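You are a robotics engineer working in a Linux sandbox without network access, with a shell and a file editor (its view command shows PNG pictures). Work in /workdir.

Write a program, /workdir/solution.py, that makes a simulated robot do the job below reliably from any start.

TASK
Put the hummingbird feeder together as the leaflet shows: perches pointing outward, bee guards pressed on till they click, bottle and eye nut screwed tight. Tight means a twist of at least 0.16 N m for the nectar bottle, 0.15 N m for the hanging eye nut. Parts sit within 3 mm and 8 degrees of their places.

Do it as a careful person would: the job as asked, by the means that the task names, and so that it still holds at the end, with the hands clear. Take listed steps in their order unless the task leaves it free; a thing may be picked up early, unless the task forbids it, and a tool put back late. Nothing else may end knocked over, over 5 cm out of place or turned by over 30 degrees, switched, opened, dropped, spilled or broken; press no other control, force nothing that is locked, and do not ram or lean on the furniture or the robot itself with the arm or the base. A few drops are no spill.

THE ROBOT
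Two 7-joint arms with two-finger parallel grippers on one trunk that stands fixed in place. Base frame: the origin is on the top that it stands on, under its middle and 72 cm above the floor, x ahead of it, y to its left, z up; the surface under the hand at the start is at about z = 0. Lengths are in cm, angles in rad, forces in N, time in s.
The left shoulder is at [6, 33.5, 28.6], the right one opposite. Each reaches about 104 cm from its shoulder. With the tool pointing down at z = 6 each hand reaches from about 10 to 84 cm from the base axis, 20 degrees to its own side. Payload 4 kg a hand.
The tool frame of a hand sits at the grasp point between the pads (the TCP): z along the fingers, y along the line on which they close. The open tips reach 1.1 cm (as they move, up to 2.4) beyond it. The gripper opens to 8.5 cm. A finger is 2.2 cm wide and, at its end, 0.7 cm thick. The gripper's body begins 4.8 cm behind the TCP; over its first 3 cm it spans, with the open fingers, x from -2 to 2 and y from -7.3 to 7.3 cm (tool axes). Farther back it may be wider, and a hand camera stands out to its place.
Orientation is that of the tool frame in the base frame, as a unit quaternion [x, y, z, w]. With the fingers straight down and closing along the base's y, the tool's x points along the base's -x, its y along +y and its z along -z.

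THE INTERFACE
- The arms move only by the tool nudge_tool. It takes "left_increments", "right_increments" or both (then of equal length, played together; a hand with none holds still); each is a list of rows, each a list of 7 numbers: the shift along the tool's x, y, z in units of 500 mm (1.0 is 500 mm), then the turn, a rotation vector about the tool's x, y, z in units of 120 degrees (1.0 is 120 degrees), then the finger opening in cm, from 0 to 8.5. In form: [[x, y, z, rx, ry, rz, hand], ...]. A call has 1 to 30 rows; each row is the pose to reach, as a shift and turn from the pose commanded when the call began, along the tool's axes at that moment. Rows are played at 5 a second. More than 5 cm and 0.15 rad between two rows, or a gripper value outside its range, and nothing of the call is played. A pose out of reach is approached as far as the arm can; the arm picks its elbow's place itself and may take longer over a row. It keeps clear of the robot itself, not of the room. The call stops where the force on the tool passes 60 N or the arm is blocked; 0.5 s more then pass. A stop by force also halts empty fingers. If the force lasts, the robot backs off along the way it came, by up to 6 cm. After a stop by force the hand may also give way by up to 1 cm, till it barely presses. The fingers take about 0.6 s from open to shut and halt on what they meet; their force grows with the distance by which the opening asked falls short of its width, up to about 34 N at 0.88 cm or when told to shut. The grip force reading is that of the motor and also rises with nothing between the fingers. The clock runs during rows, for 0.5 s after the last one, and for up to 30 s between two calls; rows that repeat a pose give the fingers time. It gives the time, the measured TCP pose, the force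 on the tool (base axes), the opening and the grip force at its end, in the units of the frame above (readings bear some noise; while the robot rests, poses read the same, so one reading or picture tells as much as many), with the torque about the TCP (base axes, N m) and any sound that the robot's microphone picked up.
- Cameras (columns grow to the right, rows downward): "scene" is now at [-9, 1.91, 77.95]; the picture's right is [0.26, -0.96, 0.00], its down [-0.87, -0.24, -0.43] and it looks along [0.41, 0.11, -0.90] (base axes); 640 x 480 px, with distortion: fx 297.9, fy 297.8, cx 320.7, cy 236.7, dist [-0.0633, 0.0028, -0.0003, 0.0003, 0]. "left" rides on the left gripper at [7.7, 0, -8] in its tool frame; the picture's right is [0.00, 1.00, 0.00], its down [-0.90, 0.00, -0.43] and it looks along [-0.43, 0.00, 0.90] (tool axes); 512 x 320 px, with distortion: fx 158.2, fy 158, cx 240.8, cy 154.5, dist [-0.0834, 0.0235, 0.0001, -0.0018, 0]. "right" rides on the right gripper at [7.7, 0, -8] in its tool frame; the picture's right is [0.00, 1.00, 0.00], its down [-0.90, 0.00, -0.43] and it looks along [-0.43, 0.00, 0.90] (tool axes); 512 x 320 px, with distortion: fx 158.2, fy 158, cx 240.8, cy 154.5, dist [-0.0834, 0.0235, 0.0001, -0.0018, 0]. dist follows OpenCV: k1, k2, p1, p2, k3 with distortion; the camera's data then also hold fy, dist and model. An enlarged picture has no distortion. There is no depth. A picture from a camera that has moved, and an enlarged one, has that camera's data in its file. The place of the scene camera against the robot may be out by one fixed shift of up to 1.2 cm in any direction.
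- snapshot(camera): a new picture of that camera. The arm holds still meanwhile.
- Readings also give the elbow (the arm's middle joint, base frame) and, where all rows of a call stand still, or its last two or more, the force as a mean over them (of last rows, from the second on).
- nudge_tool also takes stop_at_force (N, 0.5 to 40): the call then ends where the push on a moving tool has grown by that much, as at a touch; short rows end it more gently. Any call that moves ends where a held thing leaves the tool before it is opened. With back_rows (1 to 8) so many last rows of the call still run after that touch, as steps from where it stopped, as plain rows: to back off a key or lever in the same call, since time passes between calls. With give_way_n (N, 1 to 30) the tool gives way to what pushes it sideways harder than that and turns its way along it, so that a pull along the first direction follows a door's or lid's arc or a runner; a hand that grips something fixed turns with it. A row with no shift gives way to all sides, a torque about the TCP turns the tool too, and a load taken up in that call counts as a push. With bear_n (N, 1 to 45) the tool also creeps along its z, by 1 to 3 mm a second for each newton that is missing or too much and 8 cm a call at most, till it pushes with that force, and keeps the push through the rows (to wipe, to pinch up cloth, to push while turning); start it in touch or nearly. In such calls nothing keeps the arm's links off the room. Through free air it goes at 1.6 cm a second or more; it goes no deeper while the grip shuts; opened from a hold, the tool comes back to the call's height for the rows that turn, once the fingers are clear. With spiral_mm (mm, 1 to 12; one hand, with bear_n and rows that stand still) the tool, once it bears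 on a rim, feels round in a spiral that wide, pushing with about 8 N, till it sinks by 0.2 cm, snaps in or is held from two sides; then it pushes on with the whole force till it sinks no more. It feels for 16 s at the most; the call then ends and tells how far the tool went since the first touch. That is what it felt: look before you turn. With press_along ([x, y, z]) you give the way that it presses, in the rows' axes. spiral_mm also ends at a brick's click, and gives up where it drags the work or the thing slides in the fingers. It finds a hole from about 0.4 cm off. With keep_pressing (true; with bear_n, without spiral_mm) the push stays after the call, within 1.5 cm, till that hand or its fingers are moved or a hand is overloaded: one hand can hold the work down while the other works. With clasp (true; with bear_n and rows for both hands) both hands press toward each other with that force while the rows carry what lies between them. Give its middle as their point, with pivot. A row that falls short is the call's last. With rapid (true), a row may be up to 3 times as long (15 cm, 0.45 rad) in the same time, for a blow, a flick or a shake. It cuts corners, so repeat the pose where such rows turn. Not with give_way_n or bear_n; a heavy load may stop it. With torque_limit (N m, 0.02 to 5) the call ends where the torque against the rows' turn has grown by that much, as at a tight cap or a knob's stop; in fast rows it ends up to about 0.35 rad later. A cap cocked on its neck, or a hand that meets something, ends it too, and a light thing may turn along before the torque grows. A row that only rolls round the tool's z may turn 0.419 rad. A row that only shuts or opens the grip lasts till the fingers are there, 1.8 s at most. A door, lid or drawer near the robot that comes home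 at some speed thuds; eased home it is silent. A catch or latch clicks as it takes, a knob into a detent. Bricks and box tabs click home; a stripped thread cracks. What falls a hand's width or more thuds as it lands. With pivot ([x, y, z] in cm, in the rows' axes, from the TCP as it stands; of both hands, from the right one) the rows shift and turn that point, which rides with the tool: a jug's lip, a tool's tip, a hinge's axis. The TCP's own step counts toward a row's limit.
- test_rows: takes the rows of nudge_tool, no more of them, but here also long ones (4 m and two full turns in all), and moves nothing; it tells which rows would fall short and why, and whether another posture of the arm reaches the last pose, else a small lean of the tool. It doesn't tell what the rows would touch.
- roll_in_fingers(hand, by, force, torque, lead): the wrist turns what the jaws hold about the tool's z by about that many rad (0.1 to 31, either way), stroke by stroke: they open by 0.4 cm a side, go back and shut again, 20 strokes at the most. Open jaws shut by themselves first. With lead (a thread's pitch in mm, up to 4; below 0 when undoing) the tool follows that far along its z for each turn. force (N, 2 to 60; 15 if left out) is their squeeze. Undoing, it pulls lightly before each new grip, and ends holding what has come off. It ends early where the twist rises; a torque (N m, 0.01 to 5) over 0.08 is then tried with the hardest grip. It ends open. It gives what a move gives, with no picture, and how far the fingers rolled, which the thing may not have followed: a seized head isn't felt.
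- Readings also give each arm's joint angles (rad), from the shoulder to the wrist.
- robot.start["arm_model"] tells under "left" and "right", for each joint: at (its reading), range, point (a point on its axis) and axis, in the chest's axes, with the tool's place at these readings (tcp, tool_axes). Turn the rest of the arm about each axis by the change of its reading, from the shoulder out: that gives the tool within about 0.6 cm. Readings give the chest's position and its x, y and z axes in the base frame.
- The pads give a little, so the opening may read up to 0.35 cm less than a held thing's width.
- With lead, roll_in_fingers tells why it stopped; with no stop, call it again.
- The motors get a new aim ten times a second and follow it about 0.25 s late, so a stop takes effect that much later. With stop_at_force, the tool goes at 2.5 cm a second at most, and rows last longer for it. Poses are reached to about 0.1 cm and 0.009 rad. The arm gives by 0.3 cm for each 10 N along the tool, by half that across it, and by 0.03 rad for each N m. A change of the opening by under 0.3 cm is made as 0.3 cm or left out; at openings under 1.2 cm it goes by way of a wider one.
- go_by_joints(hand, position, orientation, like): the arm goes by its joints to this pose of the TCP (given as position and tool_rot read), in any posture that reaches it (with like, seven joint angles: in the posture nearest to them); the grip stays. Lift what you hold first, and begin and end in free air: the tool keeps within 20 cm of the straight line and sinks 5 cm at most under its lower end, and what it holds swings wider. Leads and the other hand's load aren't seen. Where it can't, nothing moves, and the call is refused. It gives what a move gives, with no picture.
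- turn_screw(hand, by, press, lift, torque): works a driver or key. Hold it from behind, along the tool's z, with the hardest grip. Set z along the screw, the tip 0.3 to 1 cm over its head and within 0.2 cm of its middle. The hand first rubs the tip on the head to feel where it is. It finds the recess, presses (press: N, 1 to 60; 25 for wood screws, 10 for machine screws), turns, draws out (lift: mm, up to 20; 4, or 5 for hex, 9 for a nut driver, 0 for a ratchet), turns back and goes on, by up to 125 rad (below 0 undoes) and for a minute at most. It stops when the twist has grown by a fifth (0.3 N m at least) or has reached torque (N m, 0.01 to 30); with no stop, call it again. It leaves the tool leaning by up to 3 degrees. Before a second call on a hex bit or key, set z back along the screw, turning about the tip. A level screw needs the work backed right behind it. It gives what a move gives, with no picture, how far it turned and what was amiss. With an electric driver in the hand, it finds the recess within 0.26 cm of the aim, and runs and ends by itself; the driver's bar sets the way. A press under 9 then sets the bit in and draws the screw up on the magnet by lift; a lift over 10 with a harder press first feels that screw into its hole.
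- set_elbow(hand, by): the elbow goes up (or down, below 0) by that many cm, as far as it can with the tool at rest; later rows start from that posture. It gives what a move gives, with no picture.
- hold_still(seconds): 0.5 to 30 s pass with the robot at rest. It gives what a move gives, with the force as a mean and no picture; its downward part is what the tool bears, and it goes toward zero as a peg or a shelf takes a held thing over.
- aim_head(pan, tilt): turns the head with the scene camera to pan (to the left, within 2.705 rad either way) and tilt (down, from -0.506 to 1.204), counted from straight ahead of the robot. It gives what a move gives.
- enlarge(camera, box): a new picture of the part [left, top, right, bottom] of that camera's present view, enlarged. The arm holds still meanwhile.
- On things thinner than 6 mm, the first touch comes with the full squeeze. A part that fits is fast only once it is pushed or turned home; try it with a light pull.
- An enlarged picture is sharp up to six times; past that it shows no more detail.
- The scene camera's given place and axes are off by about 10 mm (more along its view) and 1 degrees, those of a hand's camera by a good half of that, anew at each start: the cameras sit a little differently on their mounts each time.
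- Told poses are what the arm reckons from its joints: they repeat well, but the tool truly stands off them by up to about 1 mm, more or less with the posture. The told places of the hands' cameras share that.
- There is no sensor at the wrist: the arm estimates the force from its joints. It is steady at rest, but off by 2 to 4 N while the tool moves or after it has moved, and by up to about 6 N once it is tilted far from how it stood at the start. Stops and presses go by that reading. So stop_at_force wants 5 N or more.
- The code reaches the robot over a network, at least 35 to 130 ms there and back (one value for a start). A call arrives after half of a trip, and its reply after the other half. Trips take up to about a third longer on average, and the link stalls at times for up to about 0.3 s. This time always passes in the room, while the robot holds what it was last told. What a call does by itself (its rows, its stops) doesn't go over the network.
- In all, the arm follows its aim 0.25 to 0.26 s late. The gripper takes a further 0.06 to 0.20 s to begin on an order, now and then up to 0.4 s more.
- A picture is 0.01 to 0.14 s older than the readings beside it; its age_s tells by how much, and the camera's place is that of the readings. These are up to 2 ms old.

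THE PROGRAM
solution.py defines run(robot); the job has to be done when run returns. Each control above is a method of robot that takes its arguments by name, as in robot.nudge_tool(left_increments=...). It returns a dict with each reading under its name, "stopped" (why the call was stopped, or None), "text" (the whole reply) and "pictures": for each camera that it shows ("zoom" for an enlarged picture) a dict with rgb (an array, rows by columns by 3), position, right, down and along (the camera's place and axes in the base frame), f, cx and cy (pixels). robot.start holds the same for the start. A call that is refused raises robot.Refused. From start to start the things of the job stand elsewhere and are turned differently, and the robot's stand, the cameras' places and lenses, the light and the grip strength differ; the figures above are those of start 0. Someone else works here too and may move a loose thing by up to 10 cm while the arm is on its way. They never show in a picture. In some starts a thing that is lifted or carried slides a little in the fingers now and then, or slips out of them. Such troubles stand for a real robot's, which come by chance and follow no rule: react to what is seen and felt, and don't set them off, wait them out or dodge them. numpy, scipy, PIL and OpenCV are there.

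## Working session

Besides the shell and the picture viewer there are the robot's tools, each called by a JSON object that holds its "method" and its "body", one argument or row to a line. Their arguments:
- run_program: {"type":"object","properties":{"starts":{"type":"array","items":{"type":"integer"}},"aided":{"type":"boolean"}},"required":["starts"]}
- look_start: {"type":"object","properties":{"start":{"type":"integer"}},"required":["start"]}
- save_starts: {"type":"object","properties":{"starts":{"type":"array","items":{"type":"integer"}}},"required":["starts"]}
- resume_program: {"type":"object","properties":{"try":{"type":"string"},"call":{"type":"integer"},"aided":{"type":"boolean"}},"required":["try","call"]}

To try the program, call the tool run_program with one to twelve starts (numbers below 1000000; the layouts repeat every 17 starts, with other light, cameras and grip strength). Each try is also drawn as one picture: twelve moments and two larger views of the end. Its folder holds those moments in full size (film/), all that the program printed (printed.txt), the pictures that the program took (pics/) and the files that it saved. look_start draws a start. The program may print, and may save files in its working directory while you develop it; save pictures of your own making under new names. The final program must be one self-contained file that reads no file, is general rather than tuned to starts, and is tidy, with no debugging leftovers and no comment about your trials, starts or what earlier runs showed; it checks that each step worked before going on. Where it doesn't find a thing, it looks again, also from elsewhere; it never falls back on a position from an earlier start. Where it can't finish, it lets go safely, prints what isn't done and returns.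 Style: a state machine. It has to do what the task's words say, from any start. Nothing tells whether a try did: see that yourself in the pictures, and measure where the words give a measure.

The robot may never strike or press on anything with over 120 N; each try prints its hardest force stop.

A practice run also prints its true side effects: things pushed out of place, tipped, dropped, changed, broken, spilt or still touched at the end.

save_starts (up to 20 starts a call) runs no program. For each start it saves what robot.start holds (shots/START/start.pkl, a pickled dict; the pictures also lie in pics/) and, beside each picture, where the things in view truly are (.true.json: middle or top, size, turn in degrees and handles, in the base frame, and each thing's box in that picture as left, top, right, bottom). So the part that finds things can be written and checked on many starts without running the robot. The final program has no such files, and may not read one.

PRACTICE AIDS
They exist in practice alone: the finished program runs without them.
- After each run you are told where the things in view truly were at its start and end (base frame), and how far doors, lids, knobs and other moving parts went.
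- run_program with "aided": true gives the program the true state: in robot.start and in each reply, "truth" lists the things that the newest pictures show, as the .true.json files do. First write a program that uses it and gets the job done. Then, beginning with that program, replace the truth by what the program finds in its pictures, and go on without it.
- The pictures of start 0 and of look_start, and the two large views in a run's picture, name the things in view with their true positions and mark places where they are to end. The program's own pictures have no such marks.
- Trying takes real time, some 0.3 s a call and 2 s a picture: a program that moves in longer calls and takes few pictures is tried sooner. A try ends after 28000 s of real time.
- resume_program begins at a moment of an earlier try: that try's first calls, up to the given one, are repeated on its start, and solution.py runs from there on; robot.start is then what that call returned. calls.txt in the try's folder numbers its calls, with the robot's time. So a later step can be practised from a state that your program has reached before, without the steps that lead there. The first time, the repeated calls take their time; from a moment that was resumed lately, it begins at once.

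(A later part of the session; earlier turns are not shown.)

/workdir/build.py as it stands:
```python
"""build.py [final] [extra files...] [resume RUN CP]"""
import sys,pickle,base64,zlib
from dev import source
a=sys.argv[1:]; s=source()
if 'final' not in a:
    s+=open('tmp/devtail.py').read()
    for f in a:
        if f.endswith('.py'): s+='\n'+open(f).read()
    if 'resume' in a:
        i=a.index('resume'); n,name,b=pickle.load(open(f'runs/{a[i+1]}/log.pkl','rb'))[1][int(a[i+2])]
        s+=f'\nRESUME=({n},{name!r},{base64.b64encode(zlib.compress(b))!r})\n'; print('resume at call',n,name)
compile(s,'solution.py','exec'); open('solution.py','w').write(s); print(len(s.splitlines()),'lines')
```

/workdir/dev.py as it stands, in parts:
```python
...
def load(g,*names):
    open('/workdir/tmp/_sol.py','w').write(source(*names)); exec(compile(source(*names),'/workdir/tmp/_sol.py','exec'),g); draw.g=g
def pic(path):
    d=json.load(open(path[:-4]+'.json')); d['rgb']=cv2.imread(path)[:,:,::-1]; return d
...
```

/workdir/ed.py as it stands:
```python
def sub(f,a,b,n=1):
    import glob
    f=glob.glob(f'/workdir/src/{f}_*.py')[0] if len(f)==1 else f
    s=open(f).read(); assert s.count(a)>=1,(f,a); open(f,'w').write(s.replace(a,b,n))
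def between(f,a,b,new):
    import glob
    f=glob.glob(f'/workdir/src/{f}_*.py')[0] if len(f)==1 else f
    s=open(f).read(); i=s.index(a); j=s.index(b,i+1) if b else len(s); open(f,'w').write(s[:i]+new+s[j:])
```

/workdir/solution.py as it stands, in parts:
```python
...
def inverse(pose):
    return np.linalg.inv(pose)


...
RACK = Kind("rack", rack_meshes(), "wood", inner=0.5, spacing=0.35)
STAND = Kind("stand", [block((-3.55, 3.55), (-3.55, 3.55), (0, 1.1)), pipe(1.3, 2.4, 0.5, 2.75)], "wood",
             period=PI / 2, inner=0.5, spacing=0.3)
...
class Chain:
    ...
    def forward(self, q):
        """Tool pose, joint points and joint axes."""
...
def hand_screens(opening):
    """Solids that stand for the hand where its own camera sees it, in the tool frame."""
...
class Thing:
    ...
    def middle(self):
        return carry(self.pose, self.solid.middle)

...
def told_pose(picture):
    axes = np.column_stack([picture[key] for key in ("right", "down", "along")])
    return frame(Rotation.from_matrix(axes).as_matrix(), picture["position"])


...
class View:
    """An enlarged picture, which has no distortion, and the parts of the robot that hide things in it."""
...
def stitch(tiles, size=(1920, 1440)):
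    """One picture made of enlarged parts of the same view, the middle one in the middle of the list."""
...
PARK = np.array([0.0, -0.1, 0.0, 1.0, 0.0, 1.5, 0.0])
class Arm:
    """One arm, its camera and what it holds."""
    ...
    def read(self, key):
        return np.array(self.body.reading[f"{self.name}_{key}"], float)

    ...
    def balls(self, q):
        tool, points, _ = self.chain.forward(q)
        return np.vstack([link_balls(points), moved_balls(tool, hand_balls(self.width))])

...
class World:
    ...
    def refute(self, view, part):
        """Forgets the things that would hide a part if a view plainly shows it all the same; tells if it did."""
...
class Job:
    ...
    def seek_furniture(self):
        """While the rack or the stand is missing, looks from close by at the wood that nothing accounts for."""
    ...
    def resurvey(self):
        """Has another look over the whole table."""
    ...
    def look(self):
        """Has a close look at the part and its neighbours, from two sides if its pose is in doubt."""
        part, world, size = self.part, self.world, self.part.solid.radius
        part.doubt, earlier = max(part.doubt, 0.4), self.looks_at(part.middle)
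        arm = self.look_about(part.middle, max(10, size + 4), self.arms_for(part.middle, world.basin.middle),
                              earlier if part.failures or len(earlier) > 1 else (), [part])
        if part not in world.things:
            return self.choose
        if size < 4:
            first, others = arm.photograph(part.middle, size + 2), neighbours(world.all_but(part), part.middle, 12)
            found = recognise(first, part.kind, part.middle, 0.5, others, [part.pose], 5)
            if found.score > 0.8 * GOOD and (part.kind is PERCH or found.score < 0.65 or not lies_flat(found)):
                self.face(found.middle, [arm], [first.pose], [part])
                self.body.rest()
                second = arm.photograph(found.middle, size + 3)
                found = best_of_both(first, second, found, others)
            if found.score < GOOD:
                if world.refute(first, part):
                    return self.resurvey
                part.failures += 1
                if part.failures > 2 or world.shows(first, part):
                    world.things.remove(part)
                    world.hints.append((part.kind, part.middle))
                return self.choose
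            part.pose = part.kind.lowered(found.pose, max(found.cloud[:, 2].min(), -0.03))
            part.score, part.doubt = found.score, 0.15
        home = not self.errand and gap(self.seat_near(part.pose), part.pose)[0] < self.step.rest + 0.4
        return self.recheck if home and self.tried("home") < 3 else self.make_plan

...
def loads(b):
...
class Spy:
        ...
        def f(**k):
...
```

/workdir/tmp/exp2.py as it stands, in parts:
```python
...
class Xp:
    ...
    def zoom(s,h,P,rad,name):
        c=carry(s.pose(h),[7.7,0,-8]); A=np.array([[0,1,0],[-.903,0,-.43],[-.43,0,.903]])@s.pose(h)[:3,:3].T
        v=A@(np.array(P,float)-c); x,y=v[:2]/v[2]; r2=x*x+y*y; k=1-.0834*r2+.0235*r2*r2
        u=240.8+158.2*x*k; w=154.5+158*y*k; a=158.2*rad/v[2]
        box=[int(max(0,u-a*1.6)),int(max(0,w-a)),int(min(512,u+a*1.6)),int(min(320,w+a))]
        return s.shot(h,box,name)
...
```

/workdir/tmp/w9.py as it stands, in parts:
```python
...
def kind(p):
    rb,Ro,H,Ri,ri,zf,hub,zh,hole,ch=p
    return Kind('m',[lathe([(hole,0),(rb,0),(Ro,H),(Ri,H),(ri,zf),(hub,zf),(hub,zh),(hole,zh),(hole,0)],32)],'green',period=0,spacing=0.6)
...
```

{"method": "resume_program", "body": {
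  "try": "019_start101",
  "call": 910
}}

```text
start 101: the program ran to its end; ended at 2624 s after 307 calls; force stops 0; side effects: none; picture: runs/021_start101/film.png
truly, at the start (base frame, cm): feeder basin middle [63.9, -2.5, 2.0], turned -79.0 degrees; basin cover middle [83.9, -1.7, 0.7], turned -5.0 degrees; feeder flower middle [35.1, -14.9, 0.5], turned -81.0 degrees; feeder perch middle [71.2, 21.9, 0.7], turned 179.0 degrees; feeder flower middle [31.8, -20.9, 0.5], turned -116.0 degrees; feeder perch middle [60.7, 17.2, 0.7], turned -95.0 degrees; feeder flower middle [35.9, -3.8, 0.5], turned -92.0 degrees; feeder perch middle [90.3, -2.2, 0.7], turned -2.0 degrees; feeder flower middle [18.0, 11.7, 0.5], turned -74.0 degrees; feeder perch middle [54.5, 23.0, 0.7], turned 89.0 degrees; feeder flower middle [34.2, 22.5, 0.5], turned -31.0 degrees; feeder perch middle [86.7, 5.5, 1.3], turned 169.0 degrees; ant moat middle [38.9, 9.3, 1.1], turned 12.0 degrees; bee guard middle [5.8, 11.3, 0.8], turned -26.0 degrees; bee guard middle [17.6, 29.8, 0.8], turned -109.0 degrees; bee guard middle [42.5, 3.3, 0.8], turned 15.0 degrees
truly, at the end (base frame, cm): feeder basin middle [54.7, -10.7, 2.0], turned -114.0 degrees; basin cover middle [54.9, -10.1, 2.7], turned -42.0 degrees; feeder flower middle [58.4, -13.5, 2.9], turned -94.0 degrees; feeder perch middle [51.5, -2.6, 1.4], turned -168.0 degrees; feeder flower middle [58.9, -7.8, 2.9], turned -179.0 degrees; feeder perch middle [49.2, -16.1, 0.7], turned 158.0 degrees; feeder flower middle [53.9, -5.7, 2.9], turned -106.0 degrees; feeder perch middle [51.7, -18.7, 3.3], turned -93.0 degrees; feeder flower middle [53.1, -14.6, 2.9], turned -98.0 degrees; feeder perch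 middle [74.2, -4.4, 0.7], turned 26.0 degrees; feeder flower middle [50.5, -9.7, 2.9], turned -24.0 degrees; feeder perch middle [45.7, -5.4, 0.7], turned -43.0 degrees; ant moat middle [64.7, -2.8, 1.1], turned 22.0 degrees; bee guard middle [54.0, -5.6, 4.2], turned -78.0 degrees; bee guard middle [59.0, -7.8, 4.2], turned 135.0 degrees; bee guard middle [53.0, -14.4, 4.2], turned -23.0 degrees
LIMIT
```

```bash
cd /workdir && head -70 runs/021_start101/log.txt | cut -c1-210
```

```text
[0] #937 t=1728 cpu=4 w=2688 verify 
   939 track_feeder False [0. 0. 0. 0. 0. 0.] s [0.08 0.06]
   940 track_feeder False [0. 0. 0. 0. 0. 0.] s [0.12 0.08]
   940 track_feeder True [ 0.   -0.03  0.    0.06  0.11 -0.04] s [0.33 0.46]
   940 find_feeder True [ -9.85  -8.62   0.    -0.06   0.1  -17.  ]
   941 seated False [1.65 0.83 0.   0.   0.   0.  ] s 0.00 seen 0.00
   944 track_feeder True [-0.02 -0.07 -0.02 -0.01 -0.17  0.04] s [0.85 0.4 ]
   945 seated False [-0.01 -0.44 -0.    0.5   0.84  1.77] s 0.15 seen 1.00
   948 track_feeder True [ 0.11  0.02  0.   -0.06  0.02  0.11] s [0.69 0.42]
   949 seated False [ 0.28  0.17  0.    0.8  -0.45 -6.75] s 0.16 seen 1.00
[1] #949 t=1754 cpu=17 w=2743 reject 
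[2] #949 t=1754 cpu=17 w=2743 look eye nut [ 54.99 -10.12  18.2 ] tilt 0 s 0.83
   952 track_feeder False [0. 0. 0. 0. 0. 0.] s [0.28 0.26]
   952 track_feeder False [0. 0. 0. 0. 0. 0.] s [0.25 0.25]
   952 find_feeder False [0. 0. 0. 0. 0. 0.]
[3] #953 t=1759 cpu=25 w=2763 choose 
[4] #953 t=1759 cpu=25 w=2763 look eye nut [65.38 -0.87  0.4 ] tilt 20 s 0.64
[5] #960 t=1785 cpu=33 w=2796 make_plan eye nut [64.7  -0.88  2.16] tilt 6 s 0.81
   transfer right seat 0  3.99 lean 6>0 w 0.47 open 2.3 2.3 to [ 54.99 -10.13  17.28] tilt 0
[6] #960 t=1785 cpu=37 w=2800 pick 
   964 track True [-0.05  0.03 -0.01  0.13  0.24  0.75] z 2.03 s 0.90
[7] #968 t=1809 cpu=37 w=2830 carry 
   971 measure_load True [-0.04  0.01 -0.01  0.65 -0.16 -1.99] s 0.83 w 0.48 y 0.04
   972 track_feeder False [0. 0. 0. 0. 0. 0.] s [0.15 0.13]
   973 track_feeder True [-0.03  0.04  0.03  0.03  0.17 -0.27] s [0.26 0.51]
   973 find_feeder True [-0.03  0.04  0.03  0.03  0.17 -0.27]
[8] #973 t=1825 cpu=42 w=2878 insert 
   977 measure_load True [-0.01  0.01  0.02 -0.11 -0.08 -0.05] s 0.83 w 0.48 y 0.04
    local [-0.27 -0.18 -0.  ] 0.16 0.00
    thread True 4.50 [  0.03   0.02 -14.27] [21.79, 19.77, 13.43, 7.01, 7.03]
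    release at [  0.03   0.02 -14.27]
[9] #985 t=1853 cpu=44 w=2933 verify 
   987 track_feeder False [0. 0. 0. 0. 0. 0.] s [0.16 0.25]
   988 track_feeder False [0. 0. 0. 0. 0. 0.] s [0.24 0.21]
   988 track_feeder True [ 0.04 -0.02 -0.01  0.04  0.03 -0.23] s [0.23 0.48]
   988 find_feeder True [ 0.09  0.06 -0.02  0.03 -0.08  0.23]
   989 seated False [ 0. -0.  0.  0.  0.  0.] s 0.00 seen 0.00
   993 track_feeder True [-0.04 -0.03 -0.    0.09  0.03 -0.11] s [0.64 0.45]
   994 seated False [-0.5  -0.16 -0.    1.78  1.54 -4.1 ] s 0.29 seen 1.00
   997 track_feeder True [-0.02 -0.05  0.   -0.05  0.06  0.21] s [0.67 0.42]
   998 seated False [-0.02  0.54  0.   -0.2   2.4   1.98] s 0.14 seen 1.00
[10] #998 t=1881 cpu=57 w=2989 reject 
[11] #998 t=1881 cpu=57 w=2989 look eye nut [ 55.05 -10.13  18.2 ] tilt 0 s 0.83
   1001 track_feeder False [0. 0. 0. 0. 0. 0.] s [0.37 0.17]
   1001 track_feeder False [0. 0. 0. 0. 0. 0.] s [0.36 0.17]
   1001 find_feeder False [0. 0. 0. 0. 0. 0.]
[12] #1002 t=1895 cpu=65 w=3016 choose 
[13] #1002 t=1895 cpu=65 w=3016 recheck 
   1005 track_feeder False [0. 0. 0. 0. 0. 0.] s [0.18 0.15]
   1006 track_feeder False [0. 0. 0. 0. 0. 0.] s [0.27 0.23]
   1006 track_feeder True [ 0.02 -0.53 -0.01  0.03  0.04 -1.94] s [0.2  0.53]
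   1006 find_feeder True [ 0.05  0.08  0.01 -0.04 -0.08  0.3 ]
   1007 seated False [ 0.39  0.67  0.01 -0.77  0.44  2.15] s 0.09 seen 0.78
[14] #1008 t=1910 cpu=74 w=3044 choose 
[15] #1008 t=1910 cpu=74 w=3044 look eye nut [55.73 -9.4   0.  ] tilt 0 s 0.89
   1012 track_feeder False [0. 0. 0. 0. 0. 0.] s [0.33 0.22]
   1012 track_feeder False [0. 0. 0. 0. 0. 0.] s [0.29 0.24]
   1012 find_feeder False [0. 0. 0. 0. 0. 0.]
[16] #1014 t=1928 cpu=84 w=3076 choose 
[17] #1014 t=1928 cpu=84 w=3076 look eye nut [55.73 -9.4   0.  ] tilt 0 s 0.89
   1018 track_feeder False [0. 0. 0. 0. 0. 0.] s [0.25 0.22]
   1018 track_feeder True [-0.14  0.86 -0.01 -0.18  0.1  -1.75] s [0.18 0.43]
   1018 find_feeder True [-0.01 -0.12 -0.   -0.2   0.07  0.44]
[18] #1020 t=1951 cpu=94 w=3111 choose 
[19] #1020 t=1951 cpu=94 w=3111 search 
   1024 track_feeder False [0. 0. 0. 0. 0. 0.] s [0.22 0.17]
   1024 track_feeder False [0. 0. 0. 0. 0. 0.] s [0.2  0.19]
   1024 find_feeder False [0. 0. 0. 0. 0. 0.]
[20] #1025 t=1973 cpu=101 w=3139 choose 
[21] #1025 t=1973 cpu=101 w=3139 recheck 
```

View /workdir/runs/021_start101/film.png

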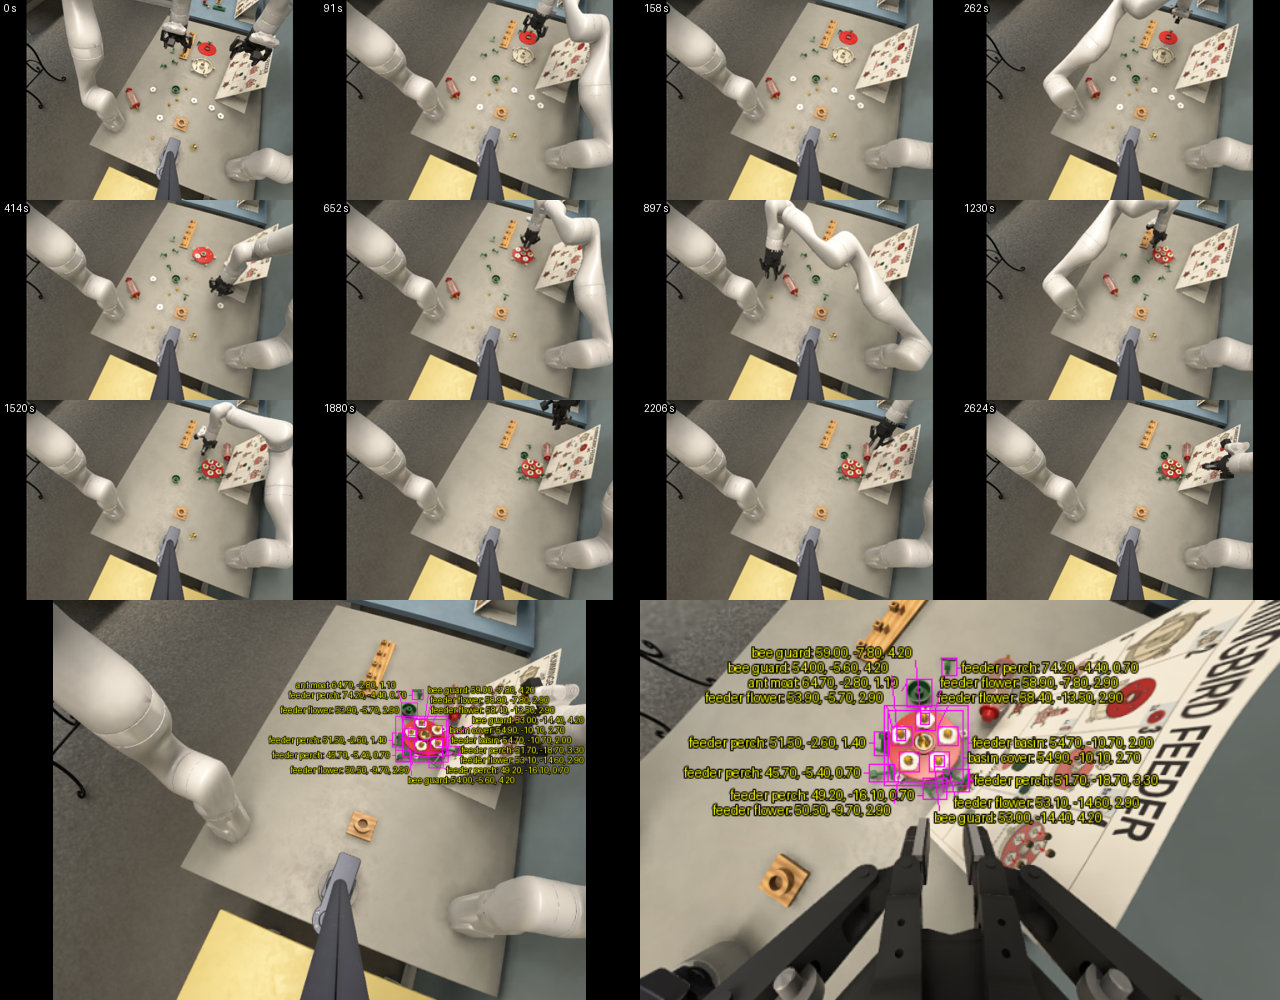

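```bash
cd /workdir && cat > tmp/t20g.py <<'E'
exec(open('off.py').read())
class R: pass
fs=sorted(glob.glob('runs/019_start20013/pics/*zoom.png'),key=lambda f:int(f.split('/')[-1].split('_')[0]))
job=loads(pickle.load(open('tmp/j20013.pkl','rb'))); body=job.body; world=job.world; L,Rr=body.arms
def V(k,arm,w=8.5):
    p=pic(fs[k]); tool=told_pose(p)@inverse(arm.mount)
    return View(p,arm.eye,[(s,tool) for s in hand_screens(w)],body.trunk)
def show(tag): print(tag,[(t.kind.name[-6:],t.middle[:2].round(1).tolist(),round(float(t.score),2),t.doubt) for t in world.things if t.kind in (RACK,STAND)])
job.pilot.park=lambda arm:None; job.pilot.travel=lambda arm,q:(print('travel',arm.name,arm.chain.forward(q)[0][:3,3]),True)[1]; body.rest=lambda:None
Arm.photograph=lambda s,p,r:(print('photo',p,r),V(174,Rr))[1]
print([(k.name,p) for k,p in world.hints]); show('before'); job.seek_furniture(); show('after')
body.overview=lambda a:View(stitch([pic(f) for f in fs[150:159]]),body.eye,balls=np.vstack([body.trunk,*(a.balls(PARK) for a in body.arms)]))
print(job.resurvey()); show('resurvey')
E
OMP_NUM_THREADS=1 python tmp/t20g.py; python build.py final && cp solution.py tmp/final_022.py && cp -r src tmp/src_022; diff tmp/final_019.py solution.py; awk 'length>120' solution.py | wc -l; python -m pyflakes solution.py 2>&1 | head; ls -d runs/*_start* | sed 's/.*start//' | sort -nu | awk '$1>99' | paste -s
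```

```text
[('cover', array([34.63, -0.75,  0.8 ])), ('cover', array([26.9 , -0.51,  0.8 ])), ('rack', array([20.16,  5.1 ,  0.8 ])), ('rack', array([75.48, 11.42,  0.8 ])), ('stand', array([75.48, 11.42,  0.8 ])), ('stand', array([63.78, 11.18,  0.8 ])), ('stand', array([85.26, 12.29,  0.8 ])), ('stand', array([10.14,  5.09,  0.8 ])), ('ant moat', array([49.23, 21.22,  0.8 ])), ('ant moat', array([84.44, -1.13,  0.8 ])), ('ant moat', array([83.21, 20.77,  0.8 ])), ('flower', array([79.78, 15.08,  0.8 ])), ('flower', array([32.98,  6.19,  0.8 ])), ('flower', array([10.  ,  3.57,  0.8 ])), ('flower', array([81.95, 19.52,  0.8 ])), ('flower', array([64.61,  9.87,  0.8 ])), ('flower', array([20.28,  4.33,  0.8 ])), ('eye nut', array([ 6.05, 21.85,  0.8 ])), ('eye nut', array([ 3.65, 13.51,  0.8 ])), ('eye nut', array([16.17, -8.82,  0.8 ])), ('bee guard', array([89.57, 13.42,  0.8 ])), ('bee guard', array([76.59, 13.08,  0.8 ])), ('bee guard', array([10.48,  2.9 ,  0.8 ])), ('bee guard', array([63.57, 12.58,  0.8 ])), ('bee guard', array([69.88, 13.06,  0.8 ])), ('bee guard', array([82.89, 13.5 ,  0.8 ])), ('bee guard', array([22.54,  6.25,  0.8 ]))]
before [('stand', [20.8, 5.3], 0.83, 0.9)]
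travel left [69.93 21.03 11.92]
photo [75.48 11.42  0.8 ] 24
after [('rack', [76.1, 10.5], 0.76, 0.15), ('stand', [20.8, 5.3], 0.83, 0.9)]
<bound method Job.choose of <__main__.Job object at 0x7f864cb0f230>>
resurvey [('rack', [75.2, 11.2], 0.77, 0.9), ('stand', [20.8, 5.3], 0.83, 0.9)]
3020 lines
805c805,806
<                 stain = ramp(yellow, 0.1, 0.2) * ramp(red, 0.0, 0.06) * ramp(yellow - 0.3 * red, 0.0, 0.1)
---
>                 warm = np.maximum(ramp(red, 0.0, 0.06), ramp(self.rgb[..., 0], 243, 251))
>                 stain = warm * ramp(yellow, 0.1, 0.2) * ramp(yellow - 0.3 * red, 0.0, 0.1)
1294a1296,1297
>             elif kind is RACK:
>                 slide(view, thing, 1.5, others)
1735c1738,1739
<                 new = recognise(view, kind, old.middle, old.doubt + 0.4, self.all_but(), guesses, 3)
---
>                 reach = 8.0 if kind in FURNITURE else old.doubt + 0.4
>                 new = recognise(view, kind, old.middle, reach, self.all_but(), guesses, 3)
1739a1744
>                     old.score *= 0.7
1745a1751,1761
>     def refute(self, view, part):
>         """Forgets the things that would hide a part if a view plainly shows it all the same; tells if it did."""
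>         local = view.local(part.cloud[::9])
>         screens = [thing for thing in self.things if thing is not part and thing.kind is not LEAFLET
>                    and hidden(view.pose, local, shapes([thing])).mean() > 0.3]
>         plain = screens and recognise(view, part.kind, part.middle, 0.5, self.all_but(part, *screens), [part.pose])
>         if not plain or plain.score < SURE:
>             return False
>         self.things = [thing for thing in self.things if thing not in screens]
>         return True
> 
1754c1770,1771
<         known = sorted(found + self.of(kind), key=lambda thing: (thing.failures > 1, thing.doubt, -thing.score))
---
>         known = sorted(found + self.of(kind),
>                        key=lambda thing: (thing.failures > 1, kind in FURNITURE or thing.doubt, -thing.score))
2098,2099c2115,2119
<         """Takes a hand to a height over one of the tool poses, with room for turning; returns the arm and that pose."""
<         for arm in arms:
---
>         """Takes a hand to a height over one of the tool poses, with room for turning; returns the arm and that pose.
> 
>         At the end of its reach the hand stands a little nearer to its shoulder.
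>         """
>         for slant, arm in itertools.product((0.0, 0.25, 0.5), arms):
2101c2121,2122
<             raised, able = arm.chain.follow(q, [shift(Z * rise * share) @ np.array(tools)[index]
---
>             way_up = rise * (Z + slant * unit((arm.chain.shoulder - tools[0][:3, 3]) * (1, 1, 0)))
>             raised, able = arm.chain.follow(q, [shift(way_up * share) @ np.array(tools)[index]
2434a2456
>         self.seek_furniture()
2439a2462,2476
>     def seek_furniture(self):
>         """While the rack or the stand is missing, looks from close by at the wood that nothing accounts for."""
>         world = self.world
>         for _ in range(3):
>             spots = [spot for kind, spot in world.hints if kind in FURNITURE and not world.of(kind)
>                      and all(thing.distance(spot[None], 3.0)[0] > 2 for thing in world.all_but())]
>             if not spots:
>                 return
>             spot = spots[0]
>             world.hints = [hint for hint in world.hints if hint[1] is not spot]
>             arm = next((arm for arm in self.arms_for(spot) if self.pilot.face(arm, spot)), None)
>             if arm:
>                 self.body.rest()
>                 world.observe(arm.photograph(spot, 24), (RACK, STAND))
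> 
2474a2512,2513
>         for thing in self.world.of(RACK) + self.world.of(STAND):
>             thing.doubt = max(thing.doubt, 0.5)
2475a2515
>         self.seek_furniture()
2516a2557,2558
>                 if world.refute(first, part):
>                     return self.resurvey
2859a2902
>         way_up = (arm.pose - tool)[:3, 3]
2880c2923
<         arm.line(shift(Z * 8) @ arm.pose)
---
>         arm.line(shift(way_up) @ arm.pose)
0
python3.13: No module named pyflakes
100	101	103	105	107	115	116	20013	170007	333038	555552
```

```bash
cd /workdir && python - <<'E'
exec(open('ed.py').read())
sub('j','''                if world.refute(first, part):
                    return self.resurvey
                part.failures += 1
''','''                part.failures += 1
                if world.refute(first, part):
                    return self.resurvey
''')
E
python build.py final && cp solution.py tmp/final_022.py && cp src/* tmp/src_022/ && python -c "
import solution; print('imports')" && grep -n "open(\|pickle\|RESUME" solution.py
```

```text
3020 lines
imports
```

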